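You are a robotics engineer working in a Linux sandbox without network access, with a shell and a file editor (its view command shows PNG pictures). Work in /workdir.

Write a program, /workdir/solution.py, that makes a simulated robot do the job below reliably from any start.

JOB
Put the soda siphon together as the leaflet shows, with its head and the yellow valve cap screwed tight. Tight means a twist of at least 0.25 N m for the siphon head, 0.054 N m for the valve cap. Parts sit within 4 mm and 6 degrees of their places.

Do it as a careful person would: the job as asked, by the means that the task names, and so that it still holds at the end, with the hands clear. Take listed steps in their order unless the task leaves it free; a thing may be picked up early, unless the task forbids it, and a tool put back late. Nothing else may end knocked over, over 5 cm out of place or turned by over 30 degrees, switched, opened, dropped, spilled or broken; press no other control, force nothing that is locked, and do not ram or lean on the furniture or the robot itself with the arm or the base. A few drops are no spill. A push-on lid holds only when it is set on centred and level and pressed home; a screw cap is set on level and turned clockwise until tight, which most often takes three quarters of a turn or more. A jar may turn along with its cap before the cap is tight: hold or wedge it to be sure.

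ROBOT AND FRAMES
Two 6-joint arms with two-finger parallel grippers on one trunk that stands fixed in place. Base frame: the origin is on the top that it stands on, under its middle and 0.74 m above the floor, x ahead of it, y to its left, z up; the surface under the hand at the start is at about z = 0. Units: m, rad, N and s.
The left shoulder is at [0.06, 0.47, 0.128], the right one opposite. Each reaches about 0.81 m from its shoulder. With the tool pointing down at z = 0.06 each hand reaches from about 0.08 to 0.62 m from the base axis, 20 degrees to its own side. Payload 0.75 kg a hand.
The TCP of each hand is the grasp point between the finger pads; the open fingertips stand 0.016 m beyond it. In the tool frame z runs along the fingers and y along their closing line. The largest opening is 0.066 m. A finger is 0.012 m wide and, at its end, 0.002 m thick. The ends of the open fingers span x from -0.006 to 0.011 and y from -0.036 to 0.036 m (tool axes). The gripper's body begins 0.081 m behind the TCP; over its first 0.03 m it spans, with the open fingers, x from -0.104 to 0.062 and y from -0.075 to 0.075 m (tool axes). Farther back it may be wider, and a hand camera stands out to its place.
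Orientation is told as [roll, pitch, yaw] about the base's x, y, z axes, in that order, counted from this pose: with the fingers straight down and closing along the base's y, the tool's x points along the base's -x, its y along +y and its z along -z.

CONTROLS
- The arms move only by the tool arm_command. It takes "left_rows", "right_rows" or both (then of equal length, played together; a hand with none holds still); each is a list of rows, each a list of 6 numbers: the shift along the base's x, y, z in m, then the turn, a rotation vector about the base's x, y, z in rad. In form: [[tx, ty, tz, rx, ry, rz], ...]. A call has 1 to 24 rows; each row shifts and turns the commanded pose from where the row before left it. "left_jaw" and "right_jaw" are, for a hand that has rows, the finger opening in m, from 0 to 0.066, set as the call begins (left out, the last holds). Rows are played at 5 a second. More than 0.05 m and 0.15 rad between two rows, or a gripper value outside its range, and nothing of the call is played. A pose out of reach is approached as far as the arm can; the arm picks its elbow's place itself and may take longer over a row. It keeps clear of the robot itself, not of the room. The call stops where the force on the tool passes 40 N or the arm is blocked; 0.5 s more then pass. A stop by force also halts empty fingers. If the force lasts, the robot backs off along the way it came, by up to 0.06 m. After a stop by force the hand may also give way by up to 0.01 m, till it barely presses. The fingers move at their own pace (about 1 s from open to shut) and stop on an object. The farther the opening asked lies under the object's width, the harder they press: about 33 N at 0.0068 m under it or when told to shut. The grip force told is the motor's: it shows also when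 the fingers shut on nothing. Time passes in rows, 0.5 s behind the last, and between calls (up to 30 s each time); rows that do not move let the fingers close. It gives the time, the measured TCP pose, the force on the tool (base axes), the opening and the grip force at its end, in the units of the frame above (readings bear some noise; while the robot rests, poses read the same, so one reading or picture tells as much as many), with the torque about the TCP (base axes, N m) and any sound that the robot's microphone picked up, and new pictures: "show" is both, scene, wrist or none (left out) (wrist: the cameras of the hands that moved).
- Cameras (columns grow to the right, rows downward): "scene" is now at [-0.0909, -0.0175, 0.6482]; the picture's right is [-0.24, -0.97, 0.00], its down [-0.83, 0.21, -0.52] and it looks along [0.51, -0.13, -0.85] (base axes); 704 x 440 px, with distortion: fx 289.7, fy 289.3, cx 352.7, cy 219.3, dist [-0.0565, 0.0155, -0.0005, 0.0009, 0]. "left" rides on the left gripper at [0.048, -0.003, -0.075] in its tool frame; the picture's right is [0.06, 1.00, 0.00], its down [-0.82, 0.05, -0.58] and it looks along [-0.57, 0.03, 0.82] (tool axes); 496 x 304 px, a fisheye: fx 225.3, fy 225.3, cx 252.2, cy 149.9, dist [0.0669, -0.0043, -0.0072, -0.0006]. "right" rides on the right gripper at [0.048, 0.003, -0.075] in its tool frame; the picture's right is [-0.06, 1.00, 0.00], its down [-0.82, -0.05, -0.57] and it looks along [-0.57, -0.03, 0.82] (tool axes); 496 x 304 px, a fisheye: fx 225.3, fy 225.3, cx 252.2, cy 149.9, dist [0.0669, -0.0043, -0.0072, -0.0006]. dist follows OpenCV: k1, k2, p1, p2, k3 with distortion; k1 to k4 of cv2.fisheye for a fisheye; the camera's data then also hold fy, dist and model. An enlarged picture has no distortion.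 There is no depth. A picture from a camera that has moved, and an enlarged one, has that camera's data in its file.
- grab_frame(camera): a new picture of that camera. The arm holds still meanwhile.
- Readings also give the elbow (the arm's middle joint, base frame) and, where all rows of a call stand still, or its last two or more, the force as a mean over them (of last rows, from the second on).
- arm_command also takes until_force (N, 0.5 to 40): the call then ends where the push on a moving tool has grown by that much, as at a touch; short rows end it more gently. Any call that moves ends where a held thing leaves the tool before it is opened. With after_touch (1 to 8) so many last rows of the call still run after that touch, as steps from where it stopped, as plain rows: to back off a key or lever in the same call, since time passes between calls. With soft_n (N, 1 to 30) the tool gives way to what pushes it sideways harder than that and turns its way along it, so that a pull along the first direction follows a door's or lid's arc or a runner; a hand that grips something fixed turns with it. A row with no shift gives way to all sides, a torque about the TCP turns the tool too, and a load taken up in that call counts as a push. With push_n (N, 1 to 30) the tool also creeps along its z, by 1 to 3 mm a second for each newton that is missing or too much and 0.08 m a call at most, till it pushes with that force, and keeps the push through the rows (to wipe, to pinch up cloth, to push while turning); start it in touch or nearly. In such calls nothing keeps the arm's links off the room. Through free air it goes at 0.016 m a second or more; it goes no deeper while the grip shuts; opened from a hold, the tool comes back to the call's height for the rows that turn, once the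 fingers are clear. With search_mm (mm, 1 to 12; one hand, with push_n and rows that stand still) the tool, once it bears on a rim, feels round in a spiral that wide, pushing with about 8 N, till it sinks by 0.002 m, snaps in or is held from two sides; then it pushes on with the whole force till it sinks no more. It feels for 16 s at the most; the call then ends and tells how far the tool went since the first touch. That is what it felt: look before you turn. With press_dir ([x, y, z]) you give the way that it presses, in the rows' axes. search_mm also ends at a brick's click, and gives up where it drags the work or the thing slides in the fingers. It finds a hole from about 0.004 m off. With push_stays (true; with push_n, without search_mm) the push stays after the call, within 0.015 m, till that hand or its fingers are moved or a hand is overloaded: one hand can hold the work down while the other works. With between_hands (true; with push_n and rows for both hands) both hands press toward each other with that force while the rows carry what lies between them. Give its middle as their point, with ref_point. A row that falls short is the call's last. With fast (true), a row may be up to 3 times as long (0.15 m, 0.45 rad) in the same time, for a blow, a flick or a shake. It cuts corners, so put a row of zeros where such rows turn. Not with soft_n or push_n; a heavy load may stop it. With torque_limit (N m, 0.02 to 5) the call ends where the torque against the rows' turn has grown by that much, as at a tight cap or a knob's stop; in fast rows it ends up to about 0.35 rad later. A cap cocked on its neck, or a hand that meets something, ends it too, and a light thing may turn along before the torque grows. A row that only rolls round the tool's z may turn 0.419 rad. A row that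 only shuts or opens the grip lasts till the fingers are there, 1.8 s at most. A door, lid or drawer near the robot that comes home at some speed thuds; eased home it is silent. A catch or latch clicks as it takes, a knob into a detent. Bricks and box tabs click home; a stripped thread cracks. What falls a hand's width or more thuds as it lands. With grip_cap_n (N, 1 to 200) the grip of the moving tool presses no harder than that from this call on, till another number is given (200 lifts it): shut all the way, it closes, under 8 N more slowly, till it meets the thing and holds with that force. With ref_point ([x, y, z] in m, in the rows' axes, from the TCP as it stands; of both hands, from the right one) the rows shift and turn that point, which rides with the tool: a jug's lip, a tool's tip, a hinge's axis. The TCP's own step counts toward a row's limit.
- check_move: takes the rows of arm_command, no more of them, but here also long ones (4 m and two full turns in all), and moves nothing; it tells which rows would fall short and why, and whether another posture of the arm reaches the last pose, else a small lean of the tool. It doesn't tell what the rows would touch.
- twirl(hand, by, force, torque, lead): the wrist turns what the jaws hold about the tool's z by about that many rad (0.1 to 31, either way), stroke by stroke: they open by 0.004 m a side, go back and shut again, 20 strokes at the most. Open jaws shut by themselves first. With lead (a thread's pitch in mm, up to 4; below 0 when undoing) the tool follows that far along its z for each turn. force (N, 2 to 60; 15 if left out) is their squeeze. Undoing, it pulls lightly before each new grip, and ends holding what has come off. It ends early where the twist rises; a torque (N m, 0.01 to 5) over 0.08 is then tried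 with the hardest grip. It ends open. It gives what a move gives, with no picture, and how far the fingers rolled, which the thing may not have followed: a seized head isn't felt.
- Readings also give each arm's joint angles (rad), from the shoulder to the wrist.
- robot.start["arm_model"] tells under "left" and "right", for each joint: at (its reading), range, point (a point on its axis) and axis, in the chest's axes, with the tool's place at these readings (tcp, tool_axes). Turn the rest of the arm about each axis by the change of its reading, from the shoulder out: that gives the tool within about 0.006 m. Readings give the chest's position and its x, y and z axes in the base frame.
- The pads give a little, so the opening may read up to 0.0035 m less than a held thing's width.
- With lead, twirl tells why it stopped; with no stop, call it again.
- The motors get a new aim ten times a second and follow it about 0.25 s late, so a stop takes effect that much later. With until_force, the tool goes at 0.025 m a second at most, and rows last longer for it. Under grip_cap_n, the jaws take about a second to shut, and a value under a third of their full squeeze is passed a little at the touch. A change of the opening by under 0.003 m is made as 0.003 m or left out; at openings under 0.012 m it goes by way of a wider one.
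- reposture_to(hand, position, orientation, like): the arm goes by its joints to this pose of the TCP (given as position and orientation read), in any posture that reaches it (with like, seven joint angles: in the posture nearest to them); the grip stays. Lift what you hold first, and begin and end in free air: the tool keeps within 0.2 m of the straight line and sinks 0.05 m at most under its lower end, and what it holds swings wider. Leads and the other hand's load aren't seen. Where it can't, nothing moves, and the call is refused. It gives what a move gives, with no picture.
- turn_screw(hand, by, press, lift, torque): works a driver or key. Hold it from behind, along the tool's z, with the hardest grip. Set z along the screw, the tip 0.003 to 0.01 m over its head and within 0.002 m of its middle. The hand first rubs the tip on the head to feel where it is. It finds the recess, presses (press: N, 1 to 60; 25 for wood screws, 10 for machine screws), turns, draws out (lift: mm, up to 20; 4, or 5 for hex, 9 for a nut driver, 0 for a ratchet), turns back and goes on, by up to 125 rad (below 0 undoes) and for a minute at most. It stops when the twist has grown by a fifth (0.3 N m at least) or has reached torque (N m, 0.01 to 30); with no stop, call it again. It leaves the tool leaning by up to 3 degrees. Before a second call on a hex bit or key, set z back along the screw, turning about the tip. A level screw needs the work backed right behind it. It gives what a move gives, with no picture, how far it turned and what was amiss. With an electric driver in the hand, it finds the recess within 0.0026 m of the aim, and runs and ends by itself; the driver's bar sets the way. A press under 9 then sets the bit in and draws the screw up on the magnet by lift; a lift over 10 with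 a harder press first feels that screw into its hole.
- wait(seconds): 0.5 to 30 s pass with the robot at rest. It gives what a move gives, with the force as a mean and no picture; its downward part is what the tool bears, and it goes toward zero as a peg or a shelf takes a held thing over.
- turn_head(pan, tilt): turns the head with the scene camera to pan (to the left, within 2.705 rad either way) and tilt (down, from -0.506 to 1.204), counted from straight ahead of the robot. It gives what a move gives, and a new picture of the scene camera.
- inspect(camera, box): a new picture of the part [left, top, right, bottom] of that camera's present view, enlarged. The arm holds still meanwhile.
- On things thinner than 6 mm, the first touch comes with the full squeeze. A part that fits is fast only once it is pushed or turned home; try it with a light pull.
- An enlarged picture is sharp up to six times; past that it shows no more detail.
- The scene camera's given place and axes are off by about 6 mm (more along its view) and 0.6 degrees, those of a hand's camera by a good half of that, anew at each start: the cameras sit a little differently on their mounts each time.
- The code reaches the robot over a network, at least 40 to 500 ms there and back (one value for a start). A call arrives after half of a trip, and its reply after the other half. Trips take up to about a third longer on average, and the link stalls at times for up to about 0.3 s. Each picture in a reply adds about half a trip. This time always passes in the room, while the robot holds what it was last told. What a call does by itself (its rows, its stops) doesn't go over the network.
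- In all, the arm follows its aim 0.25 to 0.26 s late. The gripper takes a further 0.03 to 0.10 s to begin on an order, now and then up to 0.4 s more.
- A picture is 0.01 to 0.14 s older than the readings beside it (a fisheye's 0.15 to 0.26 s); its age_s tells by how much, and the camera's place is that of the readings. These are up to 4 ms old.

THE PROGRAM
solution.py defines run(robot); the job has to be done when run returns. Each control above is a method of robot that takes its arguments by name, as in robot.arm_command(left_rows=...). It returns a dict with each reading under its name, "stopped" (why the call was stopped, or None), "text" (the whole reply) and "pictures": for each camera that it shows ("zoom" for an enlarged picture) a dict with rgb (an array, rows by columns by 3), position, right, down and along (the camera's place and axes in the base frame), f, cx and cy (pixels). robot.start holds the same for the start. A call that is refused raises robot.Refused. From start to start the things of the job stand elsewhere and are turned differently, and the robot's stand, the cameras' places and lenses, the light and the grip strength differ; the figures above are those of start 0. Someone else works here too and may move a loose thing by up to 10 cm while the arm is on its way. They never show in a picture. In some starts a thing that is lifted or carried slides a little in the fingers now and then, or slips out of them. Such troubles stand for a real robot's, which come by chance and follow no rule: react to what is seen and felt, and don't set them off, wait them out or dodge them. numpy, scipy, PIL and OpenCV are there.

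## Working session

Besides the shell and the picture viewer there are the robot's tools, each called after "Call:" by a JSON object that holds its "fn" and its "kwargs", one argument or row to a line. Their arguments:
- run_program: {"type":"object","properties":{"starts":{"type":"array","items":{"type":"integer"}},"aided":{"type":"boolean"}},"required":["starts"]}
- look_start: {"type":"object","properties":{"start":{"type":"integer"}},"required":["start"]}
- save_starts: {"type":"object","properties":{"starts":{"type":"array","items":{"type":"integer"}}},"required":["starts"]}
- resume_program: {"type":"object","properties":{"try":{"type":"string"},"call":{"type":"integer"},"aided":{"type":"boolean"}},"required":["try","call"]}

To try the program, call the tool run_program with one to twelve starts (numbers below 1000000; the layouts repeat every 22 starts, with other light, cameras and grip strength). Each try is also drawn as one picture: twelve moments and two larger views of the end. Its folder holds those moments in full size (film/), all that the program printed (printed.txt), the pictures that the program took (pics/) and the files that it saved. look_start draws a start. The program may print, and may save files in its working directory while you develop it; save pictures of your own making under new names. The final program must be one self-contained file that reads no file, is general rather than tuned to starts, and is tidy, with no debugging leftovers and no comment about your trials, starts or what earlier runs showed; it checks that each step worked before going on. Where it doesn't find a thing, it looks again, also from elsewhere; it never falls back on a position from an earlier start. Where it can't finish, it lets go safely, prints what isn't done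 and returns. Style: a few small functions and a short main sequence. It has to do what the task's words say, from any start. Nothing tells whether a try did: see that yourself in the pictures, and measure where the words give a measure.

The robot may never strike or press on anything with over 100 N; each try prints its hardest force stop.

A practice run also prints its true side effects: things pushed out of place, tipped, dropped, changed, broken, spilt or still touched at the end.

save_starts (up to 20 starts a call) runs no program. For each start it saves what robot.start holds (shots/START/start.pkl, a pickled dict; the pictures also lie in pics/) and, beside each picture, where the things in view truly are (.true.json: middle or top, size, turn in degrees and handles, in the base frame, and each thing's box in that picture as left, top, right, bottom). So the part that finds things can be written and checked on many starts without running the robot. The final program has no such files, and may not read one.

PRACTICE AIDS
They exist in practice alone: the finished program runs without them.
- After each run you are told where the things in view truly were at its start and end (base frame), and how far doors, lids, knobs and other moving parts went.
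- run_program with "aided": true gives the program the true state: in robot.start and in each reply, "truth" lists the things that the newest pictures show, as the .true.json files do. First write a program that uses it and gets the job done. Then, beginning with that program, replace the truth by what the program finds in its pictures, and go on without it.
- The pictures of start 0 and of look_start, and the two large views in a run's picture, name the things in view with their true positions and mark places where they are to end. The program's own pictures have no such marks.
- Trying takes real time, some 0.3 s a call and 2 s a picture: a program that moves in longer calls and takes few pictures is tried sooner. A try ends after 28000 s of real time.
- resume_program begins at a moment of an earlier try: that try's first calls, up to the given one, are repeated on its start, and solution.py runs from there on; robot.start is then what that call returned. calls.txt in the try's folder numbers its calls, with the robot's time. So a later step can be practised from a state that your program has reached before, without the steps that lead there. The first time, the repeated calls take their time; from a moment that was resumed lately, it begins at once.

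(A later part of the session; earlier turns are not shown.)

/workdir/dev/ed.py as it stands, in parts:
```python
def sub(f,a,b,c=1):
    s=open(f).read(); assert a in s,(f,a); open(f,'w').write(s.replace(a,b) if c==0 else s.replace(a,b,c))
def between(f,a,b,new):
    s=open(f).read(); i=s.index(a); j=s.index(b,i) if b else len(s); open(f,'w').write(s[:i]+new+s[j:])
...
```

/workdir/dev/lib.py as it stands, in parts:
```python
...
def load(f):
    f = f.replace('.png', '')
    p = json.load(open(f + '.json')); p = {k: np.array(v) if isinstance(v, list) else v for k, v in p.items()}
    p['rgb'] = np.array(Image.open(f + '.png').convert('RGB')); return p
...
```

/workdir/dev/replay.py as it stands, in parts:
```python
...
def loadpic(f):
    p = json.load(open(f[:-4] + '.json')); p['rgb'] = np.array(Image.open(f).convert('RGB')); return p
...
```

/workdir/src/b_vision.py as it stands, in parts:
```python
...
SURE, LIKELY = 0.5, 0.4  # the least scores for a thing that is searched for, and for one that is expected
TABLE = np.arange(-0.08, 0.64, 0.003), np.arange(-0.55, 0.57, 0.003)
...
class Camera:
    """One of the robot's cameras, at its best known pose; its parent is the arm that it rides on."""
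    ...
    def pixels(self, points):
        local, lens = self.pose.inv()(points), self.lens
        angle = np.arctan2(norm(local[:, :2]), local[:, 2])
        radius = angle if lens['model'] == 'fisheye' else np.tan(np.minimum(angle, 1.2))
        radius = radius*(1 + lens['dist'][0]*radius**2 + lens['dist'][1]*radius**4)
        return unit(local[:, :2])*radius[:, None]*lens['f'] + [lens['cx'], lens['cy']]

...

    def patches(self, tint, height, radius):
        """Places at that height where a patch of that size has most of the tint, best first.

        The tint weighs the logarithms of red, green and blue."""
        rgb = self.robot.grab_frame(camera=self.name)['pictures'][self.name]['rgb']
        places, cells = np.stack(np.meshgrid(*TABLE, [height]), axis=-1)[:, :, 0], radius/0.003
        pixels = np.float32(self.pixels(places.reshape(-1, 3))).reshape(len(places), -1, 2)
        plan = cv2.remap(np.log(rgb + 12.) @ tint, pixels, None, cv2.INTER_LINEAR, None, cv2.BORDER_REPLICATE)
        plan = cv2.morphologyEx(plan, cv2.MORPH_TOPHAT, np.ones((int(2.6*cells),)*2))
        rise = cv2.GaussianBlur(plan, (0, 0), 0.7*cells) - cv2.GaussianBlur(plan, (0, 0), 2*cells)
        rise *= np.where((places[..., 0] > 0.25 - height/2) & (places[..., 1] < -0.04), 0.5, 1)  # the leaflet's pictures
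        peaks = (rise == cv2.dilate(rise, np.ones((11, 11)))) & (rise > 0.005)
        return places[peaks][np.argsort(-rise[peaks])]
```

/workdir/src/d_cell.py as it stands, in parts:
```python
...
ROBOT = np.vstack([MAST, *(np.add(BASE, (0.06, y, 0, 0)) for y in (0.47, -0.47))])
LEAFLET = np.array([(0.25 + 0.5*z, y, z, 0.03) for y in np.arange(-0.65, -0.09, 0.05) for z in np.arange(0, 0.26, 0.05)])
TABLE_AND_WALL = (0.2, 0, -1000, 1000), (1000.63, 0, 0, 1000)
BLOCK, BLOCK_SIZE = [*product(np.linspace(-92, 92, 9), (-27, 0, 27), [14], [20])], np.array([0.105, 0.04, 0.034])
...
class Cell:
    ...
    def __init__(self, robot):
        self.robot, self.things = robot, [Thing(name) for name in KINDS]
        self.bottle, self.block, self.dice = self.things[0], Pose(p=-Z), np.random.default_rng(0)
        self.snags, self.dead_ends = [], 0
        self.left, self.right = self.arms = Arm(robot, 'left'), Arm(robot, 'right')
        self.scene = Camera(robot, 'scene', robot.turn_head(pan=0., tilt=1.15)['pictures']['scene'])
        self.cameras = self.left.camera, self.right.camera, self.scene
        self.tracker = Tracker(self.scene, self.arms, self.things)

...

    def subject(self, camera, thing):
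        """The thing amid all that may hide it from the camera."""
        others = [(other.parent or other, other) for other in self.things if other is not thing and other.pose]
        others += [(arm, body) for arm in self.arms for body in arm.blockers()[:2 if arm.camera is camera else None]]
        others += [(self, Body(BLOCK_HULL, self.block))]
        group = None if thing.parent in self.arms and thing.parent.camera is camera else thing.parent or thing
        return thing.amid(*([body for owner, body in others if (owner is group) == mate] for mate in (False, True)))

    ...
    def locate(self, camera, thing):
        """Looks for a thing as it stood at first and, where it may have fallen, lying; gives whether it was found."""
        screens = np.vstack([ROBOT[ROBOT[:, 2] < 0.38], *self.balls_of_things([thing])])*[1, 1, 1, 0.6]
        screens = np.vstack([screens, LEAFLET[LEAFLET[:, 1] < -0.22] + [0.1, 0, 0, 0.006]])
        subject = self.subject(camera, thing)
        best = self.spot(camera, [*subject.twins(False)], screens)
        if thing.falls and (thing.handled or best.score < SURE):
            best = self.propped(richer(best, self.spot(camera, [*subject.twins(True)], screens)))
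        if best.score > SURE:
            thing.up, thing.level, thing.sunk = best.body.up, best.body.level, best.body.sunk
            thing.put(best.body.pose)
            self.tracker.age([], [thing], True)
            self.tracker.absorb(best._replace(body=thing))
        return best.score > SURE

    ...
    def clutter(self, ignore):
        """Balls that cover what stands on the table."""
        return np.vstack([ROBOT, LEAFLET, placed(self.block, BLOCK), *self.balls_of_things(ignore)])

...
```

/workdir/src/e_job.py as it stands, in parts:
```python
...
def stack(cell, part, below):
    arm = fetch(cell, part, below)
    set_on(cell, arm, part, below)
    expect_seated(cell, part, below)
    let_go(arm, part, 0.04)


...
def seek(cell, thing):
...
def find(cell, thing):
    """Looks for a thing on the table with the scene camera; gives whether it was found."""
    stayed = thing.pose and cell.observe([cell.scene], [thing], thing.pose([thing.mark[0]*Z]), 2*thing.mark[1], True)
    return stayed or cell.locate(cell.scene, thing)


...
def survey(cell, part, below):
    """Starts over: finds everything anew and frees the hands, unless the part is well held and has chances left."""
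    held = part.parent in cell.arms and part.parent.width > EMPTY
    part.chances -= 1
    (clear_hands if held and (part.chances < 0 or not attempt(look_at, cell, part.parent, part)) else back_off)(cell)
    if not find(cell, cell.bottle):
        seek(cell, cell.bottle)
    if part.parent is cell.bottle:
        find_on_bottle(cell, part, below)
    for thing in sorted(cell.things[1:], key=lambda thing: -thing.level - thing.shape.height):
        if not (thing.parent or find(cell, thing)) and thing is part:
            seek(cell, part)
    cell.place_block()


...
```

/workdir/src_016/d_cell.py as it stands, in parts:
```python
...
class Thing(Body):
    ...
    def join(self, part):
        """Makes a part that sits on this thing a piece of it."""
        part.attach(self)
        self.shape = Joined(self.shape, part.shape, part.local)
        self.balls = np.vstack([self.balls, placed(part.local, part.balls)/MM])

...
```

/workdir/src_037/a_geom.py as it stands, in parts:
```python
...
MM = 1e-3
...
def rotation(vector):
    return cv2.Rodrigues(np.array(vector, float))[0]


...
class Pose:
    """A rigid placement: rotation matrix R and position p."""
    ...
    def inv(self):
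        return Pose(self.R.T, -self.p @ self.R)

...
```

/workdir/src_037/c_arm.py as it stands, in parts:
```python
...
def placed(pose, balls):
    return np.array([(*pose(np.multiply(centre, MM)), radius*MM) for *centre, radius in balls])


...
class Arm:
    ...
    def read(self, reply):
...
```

```bash
cd /workdir && python3 - <<'EOF'
import json,glob,numpy as np
r=[]
for k in range(22):
    for f in glob.glob(f'shots/{k}/pics/*scene*.true.json'):
        t=json.load(open(f)); t=t['things'] if isinstance(t,dict) else t
        for x in t:
            if x['name']=='leaflet':
                if k==0: print(x)
                r.append((k,*x['centre'],x['yaw'],*x['size']))
print(np.array(r).round(3).tolist())
EOF
cat dev/fallen.py | head -70; ls runs/037_start806/pics/*scene* | head; cat runs/037_start806/pics/522_scene.json | head -c 900
```

```text
{'name': 'leaflet', 'centre': [0.414, -0.355, 0.133], 'size': [0.42, 0.193, 0.265], 'yaw': -83.0, 'tilt': 0, 'foot_top_z': [0.0, 0.265], 'box': [346, 56, 512, 213]}
[[0.0, 0.414, -0.355, 0.133, -83.0, 0.42, 0.193, 0.265], [1.0, 0.374, -0.405, 0.133, -70.0, 0.42, 0.193, 0.265], [2.0, 0.404, -0.397, 0.133, -111.0, 0.42, 0.193, 0.265], [3.0, 0.378, -0.386, 0.133, -99.0, 0.42, 0.193, 0.265], [4.0, 0.414, -0.347, 0.133, -71.0, 0.42, 0.193, 0.265], [5.0, 0.41, -0.347, 0.133, -86.0, 0.42, 0.193, 0.265], [6.0, 0.405, -0.352, 0.133, -87.0, 0.42, 0.193, 0.265], [7.0, 0.395, -0.38, 0.133, -76.0, 0.42, 0.193, 0.265], [8.0, 0.322, -0.354, 0.133, -85.0, 0.42, 0.193, 0.265], [9.0, 0.389, -0.307, 0.133, -91.0, 0.42, 0.193, 0.265], [10.0, 0.36, -0.336, 0.133, -79.0, 0.42, 0.193, 0.265], [11.0, 0.394, -0.335, 0.133, -92.0, 0.42, 0.193, 0.265], [12.0, 0.381, -0.34, 0.133, -96.0, 0.42, 0.193, 0.265], [13.0, 0.394, -0.349, 0.133, -80.0, 0.42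, 0.193, 0.265], [14.0, 0.39, -0.359, 0.133, -73.0, 0.42, 0.193, 0.265], [15.0, 0.362, -0.427, 0.133, -72.0, 0.42, 0.193, 0.265], [16.0, 0.369, -0.426, 0.133, -95.0, 0.42, 0.193, 0.265], [17.0, 0.317, -0.394, 0.133, -87.0, 0.42, 0.193, 0.265], [18.0, 0.359, -0.438, 0.133, -104.0, 0.42, 0.193, 0.265], [19.0, 0.4, -0.414, 0.133, -102.0, 0.42, 0.193, 0.265], [20.0, 0.364, -0.376, 0.133, -91.0, 0.42, 0.193, 0.265], [21.0, 0.401, -0.361, 0.133, -87.0, 0.42, 0.193, 0.265]]
"""Offline test of Cell.spot on recorded pictures of fallen parts: python3 dev/fallen.py [name filter]"""
import sys,os,pickle,time,numpy as np
sys.path.insert(0,'/workdir/dev')
from replay import Replay, loadpic
from multiprocessing import Pool
G={}; exec(''.join(open('/workdir/src/'+f).read() for f in ('a_geom.py','b_vision.py','c_arm.py','d_cell.py','e_job.py')),G); globals().update({k:v for k,v in G.items() if k[0]!='_'})
np.set_printoptions(precision=2,suppress=True,linewidth=200)
CASES=eval(open('/workdir/dev/fallen_cases.txt').read())
def job(c):
    run,n,name,xy=c; R=Replay('/workdir/runs/'+run); t=Thing([k for k in KINDS if name in k][0]); t.handled=True
    P=np.r_[np.array(xy)*1e-3,.015]; best=None
    for i in range(n-30,n+1):
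        if i in R.pics and R.log[i][0]=='inspect' and R.log[i][1]['camera']=='scene':
            p=loadpic(R.pics[i]); cam=Camera(None,'scene',p); l=cam.pose.inv()(P); px=l[:2]/l[2]*p['f']+[p['cx'],p['cy']]
            d=norm(px-np.array(p['rgb'].shape[1::-1])/2)*l[2]/p['f']
            if best is None or d<=best[0]+.002: best=d,p,cam
    d,p,cam=best; view=View(p,cam); ray=cam.pose.R@np.r_[np.array(p['rgb'].shape[1::-1])/2-view.middle,p['f']]
    cam.zoom=lambda *a: view; cam.patches=lambda tint,h,r: [cam.pose.p+ray*(h-cam.pose.p[2])/ray[2]]
    cell=Cell.__new__(Cell); cell.block=Pose(p=-Z+X*9); seen=[]
    import glob; cps=[eval(open(f).read()) for f in glob.glob(f'/workdir/runs/{run}/cp_*')]; cps=[c for c in cps if c.get('block') and c['block'][1][2]>-.5]
    if cps: cell.block=Pose(*cps[0]['block']); t.pose=Pose(); t=t.amid([Body(BLOCK_HULL,cell.block)],[])
    pass; _s=G['search']
    def search(v,b,*a):
        m=_s(v,b,*a); seen.append(f"{np.degrees(np.arccos(.9999*b.up[2])):.0f}{'' if b.shape.round else ',%.0f'%np.degrees(np.arctan2(b.up[1],-b.up[0]))}:{m.score*100:.0f}/{np.count_nonzero(m.weights)}"); return m
    G['search']=search; t0=time.process_time(); scr=np.array([[9,9,9,.01]])
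    m=cell.spot(cam,[*t.twins(False)],scr); m=(G.get('richer') or better)(m,cell.spot(cam,[*t.twins(True)],scr)); seen.append('|'); m=cell.propped(m); G['search']=_s
    im=(255*(view.rgb/255.)**.8).astype(np.uint8)[...,::-1].copy(); px=view.project(m.body.pose(m.points))
    for q,w in zip(px,m.weights): cv2.circle(im,tuple(int(v) for v in q*16),14,(0,255,0) if w else (255,0,255),-1,cv2.LINE_AA,4)
    lo=np.maximum(px.min(0)-25,0).astype(int); hi=(px.max(0)+25).astype(int); cv2.imwrite(f'/workdir/v/f_{name}_{run}_{n}.png',im[lo[1]:hi[1],lo[0]:hi[0]])
    return f"{run}@{n} {name} d{d*1e3:.0f} {time.process_time()-t0:.0f}s => {m.score:.2f} z{m.body.pose.z} p{m.body.pose.p*1e3} | "+' '.join(sorted(seen[:seen.index('|')],key=lambda s:-int(s.split(':')[1].split('/')[0]))[:3]+seen[seen.index('|'):])
with Pool(2) as pool:
    for s in pool.imap(job,[c for c in CASES if not sys.argv[1:] or c[2] in sys.argv[1:]]): print(s,flush=True)
runs/037_start806/pics/000_scene.json
runs/037_start806/pics/000_scene.png
runs/037_start806/pics/001_scene.json
runs/037_start806/pics/001_scene.png
runs/037_start806/pics/019_scene.json
runs/037_start806/pics/019_scene.png
runs/037_start806/pics/021_scene.json
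runs/037_start806/pics/021_scene.png
runs/037_start806/pics/025_scene.json
runs/037_start806/pics/025_scene.png
{"position": [-0.0979, -0.0001, 0.6398], "right": [-0.0017, -1.0, 0.0], "down": [-0.9123, 0.0015, -0.4095], "along": [0.4095, -0.0007, -0.9123], "f": 371.9, "cx": 352.7, "cy": 219.3, "fy": 371.4, "dist": [-0.0565, 0.0155, -0.0005, 0.0009, 0], "model": "radial", "age_s": 0.034}
```

View /workdir/runs/037_start806/pics/522_scene.png

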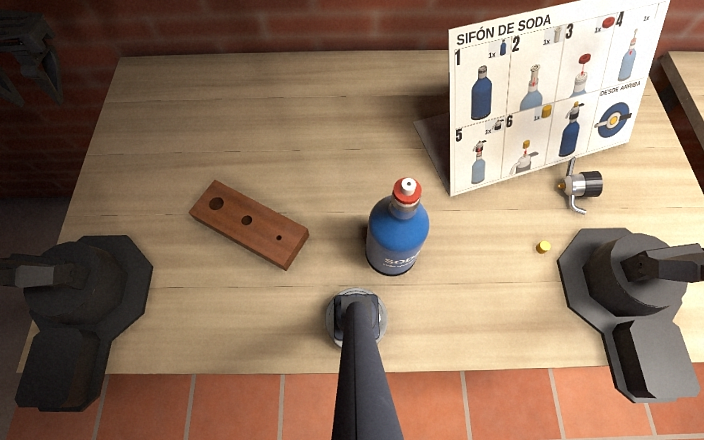

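```bash
cd /workdir && cat dev/replay.py; cat dev/sh.py; python3 dev/sh.py 4 420 $(for k in 800 801 802 803 804 805 807 808 809 810 811; do ls runs/037_start$k/pics/*scene.png | sed -n 3p; done) $(ls runs/031_start508/pics/*scene.png runs/030_start508/pics/*scene.png 2>/dev/null | sed -n 3p)
```

```text
"""Replays a recorded run offline: Replay(run) is a robot that returns the recorded replies."""
import pickle, json, glob, os, numpy as np
from PIL import Image
class Done(BaseException): pass
def loadpic(f):
    p = json.load(open(f[:-4] + '.json')); p['rgb'] = np.array(Image.open(f).convert('RGB')); return p
class Replay:
    class Refused(Exception): pass
    def __init__(s, run, stop=10**9):
        k = run.rstrip('/').split('start')[-1]
        s.start = pickle.load(open(run + '/start.pkl' if os.path.exists(run + '/start.pkl') else f'/workdir/shots/{k}/start.pkl', 'rb'))
        s.log = pickle.load(open(run + '/log.pkl', 'rb')); s.n = 0; s.stop = stop
        pics = sorted(f for f in glob.glob(run + '/pics/*.png') if not os.path.basename(f).startswith('000'))
        pics.sort(key=lambda f: int(os.path.basename(f).split('_')[0]))
        s.pics = dict(zip([i for i, l in enumerate(s.log) if l[0] in ('inspect', 'turn_head', 'grab_frame')], pics))
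    def __getattr__(s, name):
        if name.startswith('__'): raise AttributeError(name)
        def f(**k):
            if s.n >= min(s.stop, len(s.log)): raise Done
            n, kk, r = s.log[s.n]
            if n != name: print('diverged at', s.n + 1, n, name); raise Done
            r = dict(r)
            if s.n in s.pics: r['pictures'] = {s.pics[s.n].split('_')[-1][:-4]: loadpic(s.pics[s.n])}
            s.n += 1
            return r
        return f
import sys,cv2,numpy as np
cols,size=int(sys.argv[1]),int(sys.argv[2]); ims=[cv2.imread(f) for f in sys.argv[3:]]
W=np.zeros((size*((len(ims)+cols-1)//cols),size*cols,3),np.uint8)
for k,i in enumerate(ims):
    s=size/max(i.shape[:2]); i=cv2.resize(i,None,fx=s,fy=s,interpolation=cv2.INTER_AREA)[:size,:size]; W[k//cols*size:,k%cols*size:][:i.shape[0],:i.shape[1]]=i
cv2.imwrite('/workdir/v/m.png',W)
```

View /workdir/v/m.png

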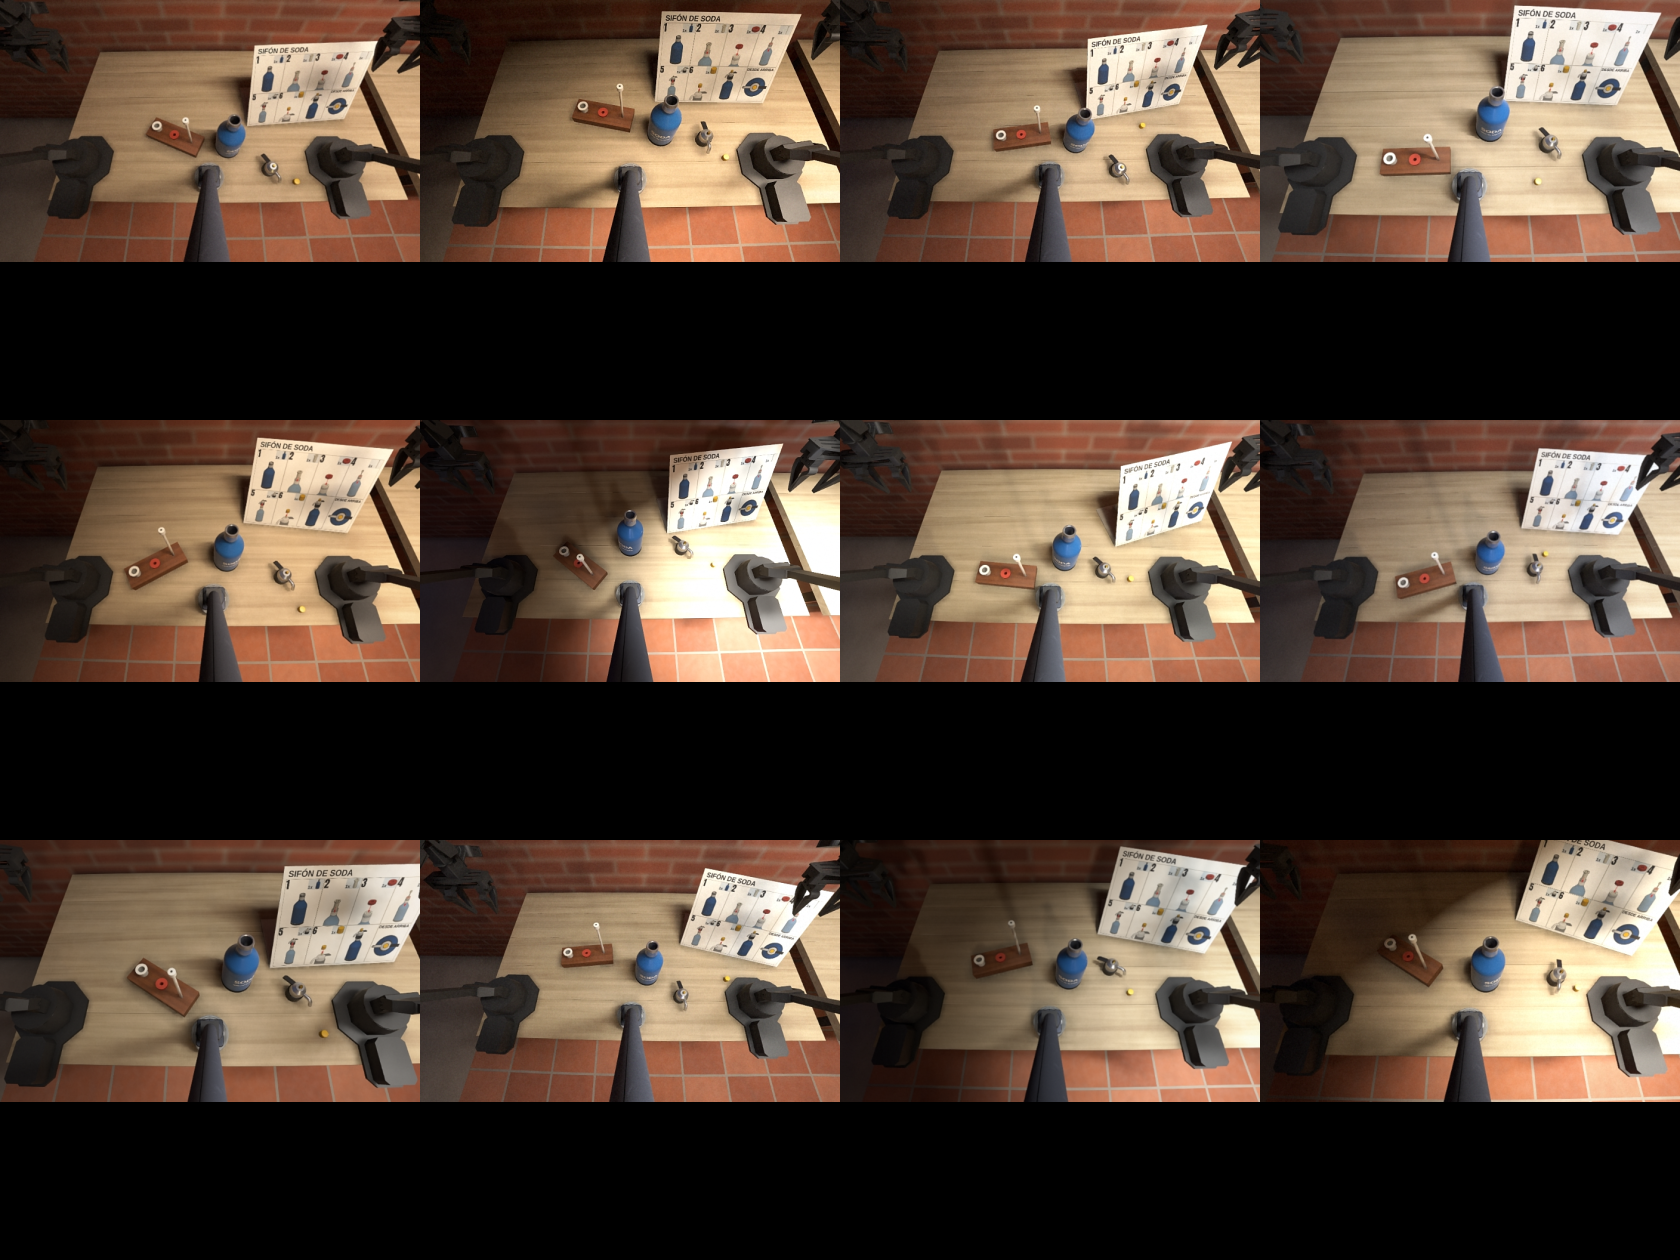

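```bash
cd /workdir && export OMP_NUM_THREADS=1 OPENBLAS_NUM_THREADS=1 && cat > dev/leaf.py <<'EOF'
import sys,glob,json,time,numpy as np
sys.path.insert(0,'/workdir/dev')
from replay import loadpic
G={}; exec(''.join(open('/workdir/src/'+f).read() for f in ('a_geom.py','b_vision.py')),G); globals().update({k:v for k,v in G.items() if k[0]!='_'})
TR={}
for k in range(22):
    for f in glob.glob(f'/workdir/shots/{k}/pics/*scene*.true.json'):
        t=json.load(open(f)); t=t['things'] if isinstance(t,dict) else t
        for x in t:
            if x['name']=='leaflet': TR[k]=(*x['centre'][:2],x['yaw']+90)
def cases(pats,idx):
    for pat in pats:
        for r in sorted(glob.glob(f'/workdir/runs/{pat}_*')):
            fs=sorted(glob.glob(r+'/pics/*scene.png'),key=lambda f:int(f.split('/')[-1].split('_')[0]))
            if len(fs)>2: yield r,loadpic(fs[idx]),TR[int(r.split('start')[-1])%22]
if __name__=='__main__':
    # fit foot and top offsets from the truth
    res={}
    for r,p,(x,y,a) in cases(['037','030'],2):
        cam=Camera(None,'scene',p); sh=np.float32(np.log(p['rgb'][...,2]+12.)); P=Pose(rotation(np.radians(a)*Z),(x,y,0)); out=[]
        for z,rng in ((0,np.arange(-.13,-.06,.002)),(.265,np.arange(-.04,.12,.002))):
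            sc=[]
            for d in rng:
                pts=lambda dd: np.float32(cam.pixels(P(np.c_[np.full(30,dd),np.linspace(-.15,.2,30),np.full(30,z)])))[None]
                sc.append((cv2.remap(sh,pts(d+.003),None,1,None,1)-cv2.remap(sh,pts(d-.003),None,1,None,1)).mean()*(1 if z==0 else -1))
            out+=[round(rng[np.argmax(sc)]*1e3),round(float(max(sc)),2)]
        print(r[-12:],out,end='; ')
EOF
python3 dev/leaf.py
```

```text
037_start800 [-94, 0.49, 52, 1.08]; 037_start801 [-78, 0.35, 72, 1.61]; 037_start802 [-84, 0.43, 66, 1.14]; 037_start803 [-90, 0.4, 62, 1.13]; 037_start804 [-88, 0.39, 62, 1.21]; 037_start805 [-86, 0.38, 58, 1.74]; 037_start806 [-92, 0.34, 54, 0.72]; 037_start807 [-98, 0.4, 54, 1.0]; 037_start808 [-86, 0.31, 68, 0.71]; 037_start809 [-106, 0.58, 42, 1.06]; 037_start810 [-98, 0.35, 44, 0.83]; 037_start811 [-96, 0.4, 54, 1.13]; 030_start500 [-98, 0.39, 44, 0.93]; 030_start501 [-86, 0.46, 60, 0.9]; 030_start502 [-94, 0.41, 56, 0.88]; 030_start503 [-92, 0.38, 56, 1.7]; 030_start505 [-100, 0.5, 48, 1.34]; 030_start508 [-90, 0.43, 56, 0.76]; 030_start509 [-76, 0.46, 80, 0.53]; 030_start510 [-90, 0.43, 58, 0.32]; 030_start512 [-94, 0.45, 50, 1.14]; 030_start518 [-100, 0.43, 44, 1.27]; 030_start519 [-90, 0.44, 56, 0.87]; 030_start521 [-96, 0.33, 60, 1.24]; 
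```

```bash
cd /workdir && export OMP_NUM_THREADS=1 OPENBLAS_NUM_THREADS=1 && cat > /tmp/e1.py <<'EOF'
exec(open('/workdir/dev/ed.py').read())
sub(B, """    def patches(self, tint, height, radius):
        \"\"\"Places at that height where a patch of that size has most of the tint, best first.

        The tint weighs the logarithms of red, green and blue.\"\"\"
        rgb = self.robot.grab_frame(camera=self.name)['pictures'][self.name]['rgb']
        places, cells = np.stack(np.meshgrid(*TABLE, [height]), axis=-1)[:, :, 0], radius/0.003
        pixels = np.float32(self.pixels(places.reshape(-1, 3))).reshape(len(places), -1, 2)
        plan = cv2.remap(np.log(rgb + 12.) @ tint, pixels, None, cv2.INTER_LINEAR, None, cv2.BORDER_REPLICATE)
        plan = cv2.morphologyEx(plan, cv2.MORPH_TOPHAT, np.ones((int(2.6*cells),)*2))
        rise = cv2.GaussianBlur(plan, (0, 0), 0.7*cells) - cv2.GaussianBlur(plan, (0, 0), 2*cells)
        rise *= np.where((places[..., 0] > 0.25 - height/2) & (places[..., 1] < -0.04), 0.5, 1)  # the leaflet's pictures
""", """    def sample(self, tint, places):
        \"\"\"How much of a tint a new picture shows at rows of places. It weighs the logarithms of red, green and blue.\"\"\"
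        rgb = self.robot.grab_frame(camera=self.name)['pictures'][self.name]['rgb']
        pixels = np.float32(self.pixels(places.reshape(-1, 3))).reshape(len(places), -1, 2)
        return cv2.remap(np.log(rgb + 12.) @ tint, pixels, None, cv2.INTER_LINEAR, None, cv2.BORDER_REPLICATE)

    def patches(self, tint, height, radius):
        \"\"\"Places at that height where a patch of that size has most of the tint, best first.\"\"\"
        places, cells = np.stack(np.meshgrid(*TABLE, [height]), axis=-1)[:, :, 0], radius/0.003
        plan = cv2.morphologyEx(self.sample(tint, places), cv2.MORPH_TOPHAT, np.ones((int(2.6*cells),)*2))
        rise = cv2.GaussianBlur(plan, (0, 0), 0.7*cells) - cv2.GaussianBlur(plan, (0, 0), 2*cells)
""")
sub(D, """LEAFLET = np.array([(0.25 + 0.5*z, y, z, 0.03) for y in np.arange(-0.65, -0.09, 0.05) for z in np.arange(0, 0.26, 0.05)])
""", """LEAFLET = np.array([(0.56*z, y, z) for y in np.linspace(-0.21, 0.21, 10) for z in np.linspace(0, 0.265, 7)])
""")
sub(D, """        self.snags, self.dead_ends = [], 0
""", """        self.snags, self.dead_ends = [], 0
""")
sub(D, """    def subject(self, camera, thing):
""", """    def place_leaflet(self):
        \"\"\"Covers the leaflet with balls; it stands where its face would be most clearly whiter than all around it.\"\"\"
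        middle = LEAFLET.mean(0)
        rim = LEAFLET[np.isclose(np.abs(LEAFLET - middle), LEAFLET.max(0) - middle).any(1)] - middle
        rims = middle + np.vstack([rim*[0.94, 0.96, 0.94], rim*[1.06, 1.04, 1.06]])
        places = product(np.arange(0.17, 0.4, 0.008), np.arange(-0.52, -0.22, 0.012), [0])
        poses = [Pose(rotation(spin*Z), place) for place, spin in product(places, np.arange(-0.6, 0.6, 0.04))]
        inside, outside = np.hsplit(self.scene.sample(Z, np.array([pose(rims) for pose in poses])), 2)
        pose = poses[np.tanh(4*(inside - outside)).mean(1).argmax()]
        self.leaflet = np.c_[pose(LEAFLET + 0.012*X), np.full(len(LEAFLET), 0.03)]

    def subject(self, camera, thing):
""")
sub(D, "LEAFLET[LEAFLET[:, 1] < -0.22] + [0.1, 0, 0, 0.006]", "self.leaflet + [0.03, 0, 0, 0.004]")
sub(D, "np.vstack([ROBOT, LEAFLET, placed", "np.vstack([ROBOT, self.leaflet, placed")
EOF
python3 /tmp/e1.py && cat > dev/leaf2.py <<'EOF'
import sys,time; sys.path.insert(0,'/workdir/dev')
from leaf import *
exec(''.join(open('/workdir/src/'+f).read() for f in ('c_arm.py','d_cell.py')),G)
from multiprocessing import Pool
def job(c):
    r,p,(x,y,a)=c
    cell=G['Cell'].__new__(G['Cell']); R=type('R',(),{'grab_frame':lambda s,camera:{'pictures':{'scene':p}}})()
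    cell.scene=Camera(R,'scene',p); t=time.process_time(); ok=cell.place_leaflet(); t=time.process_time()-t
    true=Pose(rotation(np.radians(a)*Z),(x,y,0))
    e=true.inv()(cell.leaflet[[0,-7],:3])-(G['LEAFLET'][[0,-7]]+(-.092+.012)*X)
    return f"{r[-12:]} {t:.1f}s {np.round(e[:,0]*1e3).astype(int)}{np.round(e[0,1]*1e3):.0f}"+(f" {G.get('SC',0):.2f}" if 'SC' in G else '')
with Pool(2) as P: print('; '.join(P.map(job,list(cases(sys.argv[2:],int(sys.argv[1]))))))
EOF
python3 dev/leaf2.py 2 037 030 031; python3 dev/leaf2.py 1 037
```

```text
037_start800 0.6s [-5 -2]10; 037_start801 0.5s [12 22]1; 037_start802 0.5s [6 3]1; 037_start803 0.5s [-5 -3]4; 037_start804 0.5s [-2  5]-10; 037_start805 0.6s [0 6]0; 037_start806 0.5s [ 8 -2]-3; 037_start807 0.5s [-17  -2]-2; 037_start808 0.5s [7 4]-5; 037_start809 0.5s [-18 -13]-1; 037_start810 0.5s [-20  -5]0; 037_start811 0.5s [-12   1]6; 030_start500 0.5s [  6 -14]6; 030_start501 0.5s [15  3]-1; 030_start502 0.5s [-7 -8]14; 030_start503 0.5s [-1 -5]-6; 030_start505 0.5s [-14  -8]2; 030_start508 0.5s [-2 -5]-1; 030_start509 0.5s [19  4]-2; 030_start510 0.5s [1 6]-0; 030_start512 0.5s [-2  3]-7; 030_start518 0.5s [-10  -3]-11; 030_start519 0.5s [-2  4]-11; 030_start521 0.5s [-9  5]-4; 031_start501 0.5s [15  3]-1; 031_start601 0.5s [8 9]0; 031_start602 0.5s [-6 -3]-2; 031_start603 0.5s [-4 22]1; 031_start604 0.5s [-12   1]-10; 031_start605 0.5s [-6 13]4; 031_start608 0.5s [-8 -1]-1; 031_start611 0.5s [-10  -5]-13; 031_start614 0.6s [-11  -1]-2; 031_start616 0.5s [-12   6]-22; 031_start617 0.5s [-15  -3]-9; 031_start621 0.5s [-10 -14]2
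037_start800 0.5s [-5 -2]10; 037_start801 0.5s [12 22]1; 037_start802 0.5s [6 3]1; 037_start803 0.5s [-5 -3]4; 037_start804 0.5s [-2  5]-10; 037_start805 0.5s [0 6]0; 037_start806 0.5s [0 7]-3; 037_start807 0.5s [-17  -2]-2; 037_start808 0.5s [7 4]-5; 037_start809 0.5s [-18 -13]-1; 037_start810 0.5s [-20  11]2; 037_start811 0.5s [-12   1]6
```

```bash
cd /workdir && export OMP_NUM_THREADS=1 OPENBLAS_NUM_THREADS=1 && cat > /tmp/e2.py <<'EOF'
exec(open('/workdir/dev/ed.py').read())
sub(D, """LEAFLET = np.array([(0.56*z, y, z) for y in np.linspace(-0.21, 0.21, 10) for z in np.linspace(0, 0.265, 7)])
""", """LEAFLET = np.array([(0.56*z, y, z, 28) for y in np.linspace(-210, 210, 10) for z in np.linspace(0, 265, 7)])
""")
between(D, "    def place_leaflet(self):", "    def subject(self", """    def place_leaflet(self):
        \"\"\"Stands the leaflet where the rim of its face would part white from something darker, if it does so clearly.\"\"\"
        face, middle = LEAFLET[:, :3]*MM, LEAFLET[:, :3].mean(0)*MM
        rim = face[np.isclose(np.abs(face - middle), face.max(0) - middle).any(1)] - middle
        rims = middle + np.vstack([rim*[0.94, 0.96, 0.94], rim*[1.06, 1.04, 1.06]])
        places = product(np.arange(0.17, 0.4, 0.008), np.arange(-0.52, -0.22, 0.012), [0])
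        poses = [Pose(rotation(spin*Z), place) for place, spin in product(places, np.arange(-0.6, 0.6, 0.03))]
        inside, outside = np.hsplit(self.scene.sample(Z, np.array([pose(rims) for pose in poses])), 2)
        scores = np.tanh(4*(inside - outside)).mean(1)
        if scores.max() > LIKELY:
            self.leaflet = poses[scores.argmax()]

""")
sub(D, """        self.snags, self.dead_ends = [], 0
""", """        self.leaflet, self.snags, self.dead_ends = Pose(p=(0.24, -0.37, 0)), [], 0
""")
sub(D, "self.leaflet + [0.03, 0, 0, 0.004]", "placed(self.leaflet, LEAFLET + [42, 0, 0, 7])")
sub(D, "        return np.vstack([ROBOT, self.leaflet, placed", "        return np.vstack([ROBOT, placed(self.leaflet, LEAFLET), placed")
sub(J, """    if not find(cell, cell.bottle):
        seek(cell, cell.bottle)
""", """    cell.place_leaflet()
    if not find(cell, cell.bottle):
        seek(cell, cell.bottle)
""")
EOF
python3 /tmp/e2.py && python3 - <<'EOF'
s=open('/workdir/dev/leaf2.py').read()
s=s.replace("exec(''.join(open('/workdir/src/'+f).read() for f in ('c_arm.py','d_cell.py')),G)","exec(''.join(open('/workdir/src/'+f).read() for f in ('c_arm.py','d_cell.py')).replace('        if scores.max() > LIKELY:','        globals()[\"SC\"]=scores.max()\\n        if 1:'),G)")
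s=s.replace("e=true.inv()(cell.leaflet[[0,-7],:3])-(G['LEAFLET'][[0,-7]]+(-.092+.012)*X)","F=G['LEAFLET'][[0,-7],:3]*1e-3; e=true.inv()(cell.leaflet(F))-(F-.092*X)").replace("{r[-12:]} {t:.1f}s","{r[-3:]}")
open('/workdir/dev/leaf2.py','w').write(s)
EOF
python3 dev/leaf2.py 2 037 030 031 032 033 036 027 026; echo; python3 dev/leaf2.py 1 037 030;  echo; python3 dev/leaf2.py -1 037 030 032 033 036
```

```text
800 [-9  2]10 0.95; 801 [14 20]2 0.90; 802 [2 7]1 0.93; 803 [-1  9]4 0.93; 804 [-2  5]-9 0.96; 805 [4 2]1 0.93; 806 [  3 -11]-1 0.78; 807 [-12  -7]-2 0.95; 808 [5 6]-6 0.87; 809 [-20 -10]-0 0.83; 810 [-18  -7]1 0.87; 811 [ 3 -9]-6 0.83; 500 [  2 -10]6 0.87; 501 [10  7]-2 0.95; 502 [  3 -12]3 0.88; 503 [ 3 -9]-6 0.79; 505 [-16  -6]2 0.97; 508 [-2 -5]-1 0.74; 509 [19  4]-2 0.74; 510 [-4 10]0 0.73; 512 [ 2 -1]-7 0.96; 518 [-10  -3]-10 0.94; 519 [2 0]-11 0.84; 521 [-5  1]-4 0.75; 501 [10  7]-2 0.92; 601 [8 9]0 0.71; 602 [-10   1]-2 0.96; 603 [ 0 18]2 0.86; 604 [-8 -3]-10 0.81; 605 [-1  9]4 0.95; 608 [-7 -9]-12 0.91; 611 [-5  4]-25 0.72; 614 [-9 -3]-2 0.90; 616 [-18  -5]-20 0.64; 617 [-13  -5]-9 0.95; 621 [ -8 -16]2 0.95; 700 [4 2]5 0.84; 701 [ -5 -17]-7 0.83; 702 [-1  5]-2 0.88; 703 [ -9 -13]2 0.95; 704 [7 8]1 0.67; 705 [-13  -5]-9 0.85; 710 [11  8]4 0.94; 711 [ -4 -15]-8 0.94; 712 [-3 -4]10 0.94; 713 [18 49]-33 0.61; 714 [2 7]1 0.91; 715 [-12 -14]15 0.80; 722 [-119  -33]63 0.50; 723 [-167  -55]126 0.57; 724 [ -2 -10]-2 0.51; 725 [-44 136]44 0.46; 726 [-41  35]-18 0.49; 727 [-31  77]63 0.49; 300 [-4 -5]-1 0.79; 308 [-9 -8]3 0.96; 309 [-13  -5]-9 0.97; 313 [-8 -4]-22 0.92; 317 [-8 10]2 0.91; 328 [-1  5]-2 0.89; 221 [5 0]-0 0.97; 224 [-11   2]3 0.75; 227 [-8 -6]4 0.97; 233 [-18  -8]3 0.96; 234 [4 2]-3 0.79; 241 [-1 -5]2 0.94

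800 [-9  2]10 0.96; 801 [ 6 12]2 0.86; 802 [2 7]1 0.89; 803 [-3 -5]4 0.86; 804 [-2  5]-9 0.90; 805 [4 2]1 0.71; 806 [-4 -5]-1 0.80; 807 [-12  -7]-2 0.93; 808 [5 6]-6 0.94; 809 [-20 -10]-0 0.83; 810 [-13  10]-9 0.77; 811 [-12   1]6 0.83; 500 [ -6 -18]5 0.87; 501 [10  7]-2 0.97; 502 [-4 -5]3 0.77; 503 [-1 11]-4 0.86; 505 [-16  -6]2 0.76; 508 [-2 -5]-1 0.76; 509 [19 16]10 0.76; 510 [-4 10]0 0.72; 512 [-6 -9]-7 0.86; 518 [ -3 -10]-10 0.78; 519 [2 0]-11 0.73; 521 [-5  1]-4 0.60

800 [-9  2]10 0.95; 801 [ 6 12]2 0.93; 802 [2 7]1 0.95; 803 [-3 -5]4 0.92; 804 [-2  5]-9 0.96; 805 [4 2]1 0.94; 806 [10 -4]-3 0.77; 807 [-12  -7]-2 0.95; 808 [5 6]-6 0.84; 809 [-20 -10]-0 0.75; 810 [-24  -1]1 0.84; 811 [-12   1]6 0.83; 500 [  2 -10]6 0.88; 501 [10  7]-2 0.94; 502 [-4 -5]3 0.87; 503 [ 3 -9]-6 0.78; 505 [-16  -6]2 0.97; 508 [5 2]1 0.82; 509 [19  4]-2 0.79; 510 [-4 10]0 0.73; 512 [ 2 -1]-7 0.95; 518 [-10  -3]-10 0.94; 519 [2 0]-11 0.83; 521 [-5  1]-4 0.77; 700 [4 2]5 0.82; 701 [ -5 -17]-7 0.82; 702 [-1  5]-2 0.85; 703 [ -9 -13]2 0.95; 704 [7 8]1 0.67; 705 [-13  -5]-9 0.84; 710 [11  8]4 0.94; 711 [ -4 -15]-8 0.94; 712 [-3 -4]10 0.94; 713 [18 49]-33 0.61; 714 [2 7]1 0.93; 715 [-12 -14]15 0.80; 722 [13 -1]-7 0.73; 723 [-20  -7]4 0.81; 724 [-17 -11]-2 0.80; 725 [-8  1]-10 0.95; 726 [-1  0]2 0.89; 727 [-21 -13]-6 0.94
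```

```bash
cd /workdir && python3 dev/sh.py 2 600 $(for k in 033_start713 031_start616 032_start704 031_start611; do ls runs/$k/pics/*scene.png | sed -n 3p; done) && python3 -c "
import cv2,numpy as np
m=cv2.imread('v/m.png'); cv2.imwrite('v/m.png',np.vstack([m[:376],m[600:976]]))"
```

```text
(no output)
```

View /workdir/v/m.png

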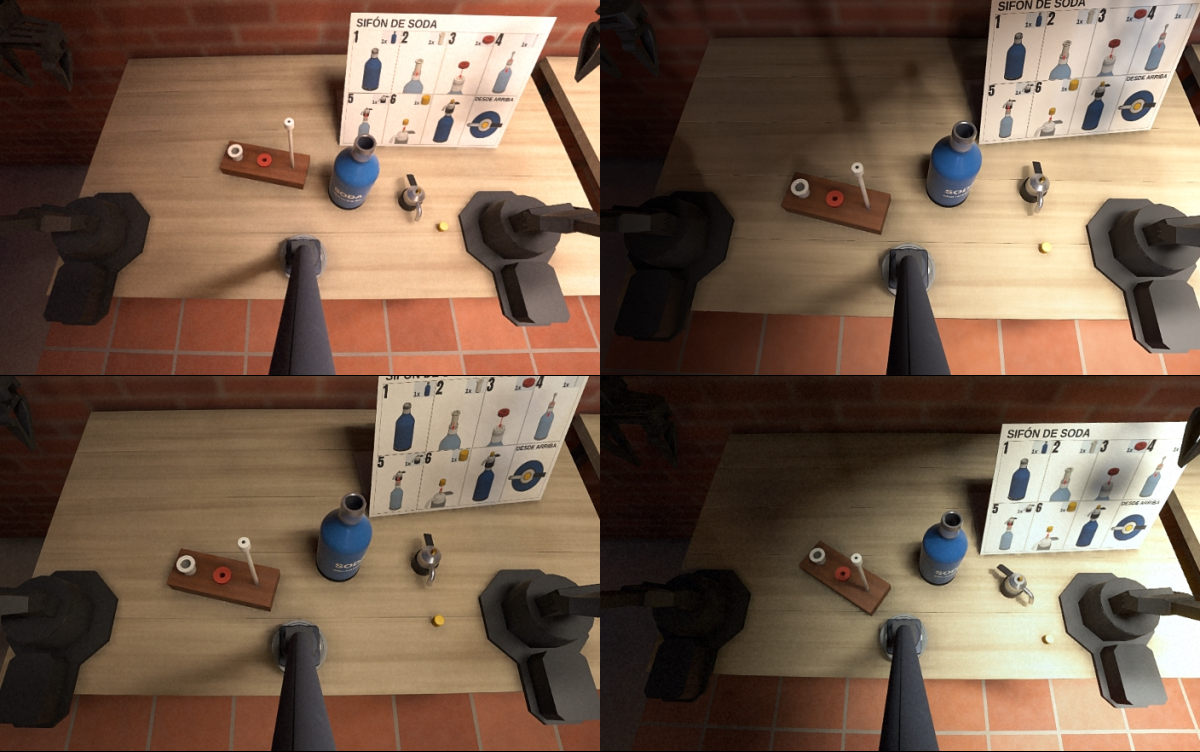

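```bash
cd /workdir && export OMP_NUM_THREADS=1 OPENBLAS_NUM_THREADS=1 && cat > dev/leaf3.py <<'EOF'
import sys,time; sys.path.insert(0,'/workdir/dev')
from leaf import *
from multiprocessing import Pool
LEAFLET=np.array([(0.56*z, y, z, 28) for y in np.linspace(-210, 210, 10) for z in np.linspace(0, 265, 7)])
face, middle = LEAFLET[:, :3]*MM, LEAFLET[:, :3].mean(0)*MM
rim = face[np.isclose(np.abs(face - middle), face.max(0) - middle).any(1)] - middle
places = product(np.arange(0.17, 0.4, 0.008), np.arange(-0.52, -0.22, 0.012), [0])
poses = [Pose(rotation(spin*Z), place) for place, spin in product(places, np.arange(-0.6, 0.6, 0.03))]
V={}
for nm,ws in (('6',[.06]),('9',[.09]),('5+10',[.05,.1])):
    rims=middle+np.vstack([rim*(1+s*w*np.array([1,.67,1])) for s in (-1,1) for w in ws]); V[nm]=np.array([p(rims) for p in poses])
def job(c):
    r,p,(x,y,a)=c
    R=type('R',(),{'grab_frame':lambda s,camera:{'pictures':{'scene':p}}})(); cam=Camera(R,'scene',p); true=Pose(rotation(np.radians(a)*Z),(x,y,0)); out={}
    for nm,P in V.items():
        px=np.float32(cam.pixels(P.reshape(-1,3))).reshape(len(P),-1,2); S=cv2.remap(np.log(p['rgb']+12.),px,None,1,None,1)
        for tint,g in (((0,0,1),4),((-.5,0,1),8),((-.8,0,1),10)):
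            i,o=np.hsplit(S@tint,2); sc=np.tanh(g*(i-o)).mean(1); F=face[[0,-7]]; e=true.inv()(poses[sc.argmax()](F))-(F-.092*X)
            out[nm,tint]=(np.abs(e[:,0]).max()*1e3,abs(e[0,1])*1e3,sc.max())
    return out
C=list(cases(['037','030','031','032','033'],2))+list(cases(['036'],-1)); N=list(cases(['036'],2))
with Pool(2) as P: R=P.map(job,C); Q=P.map(job,N)
for k in R[0]:
    A=np.array([r[k] for r in R]); print(k,'x',np.sort(A[:,0])[-4:].round(),A[:,0].mean().round(1),'y',np.sort(A[:,1])[-3:].round(),'score',np.sort(A[:,2])[:3].round(2),'false',np.sort([q[k][2] for q in Q])[-2:].round(2))
EOF
time python3 dev/leaf3.py
```

```text
('6', (0, 0, 1)) x [20. 20. 21. 49.] 11.3 y [20. 25. 33.] score [0.61 0.64 0.67] false [0.51 0.57]
('6', (-0.5, 0, 1)) x [20. 21. 22. 28.] 10.9 y [20. 27. 34.] score [0.65 0.65 0.67] false [0.55 0.6 ]
('6', (-0.8, 0, 1)) x [21. 22. 23. 45.] 11.4 y [25. 27. 58.] score [0.66 0.68 0.74] false [0.56 0.57]
('9', (0, 0, 1)) x [25. 28. 32. 35.] 12.4 y [34. 34. 36.] score [0.62 0.65 0.68] false [0.57 0.61]
('9', (-0.5, 0, 1)) x [25. 28. 32. 35.] 13.2 y [34. 34. 36.] score [0.68 0.7  0.76] false [0.63 0.64]
('9', (-0.8, 0, 1)) x [25. 26. 27. 43.] 14.4 y [34. 36. 46.] score [0.69 0.71 0.79] false [0.6  0.62]
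('5+10', (0, 0, 1)) x [22. 24. 26. 35.] 11.4 y [15. 20. 34.] score [0.59 0.59 0.62] false [0.51 0.51]
('5+10', (-0.5, 0, 1)) x [21. 22. 24. 55.] 12.2 y [15. 20. 21.] score [0.59 0.61 0.71] false [0.54 0.55]
('5+10', (-0.8, 0, 1)) x [22. 23. 25. 45.] 12.2 y [25. 27. 58.] score [0.63 0.64 0.71] false [0.53 0.56]
real	0m27.059s
user	0m44.426s
sys	0m5.797s
```

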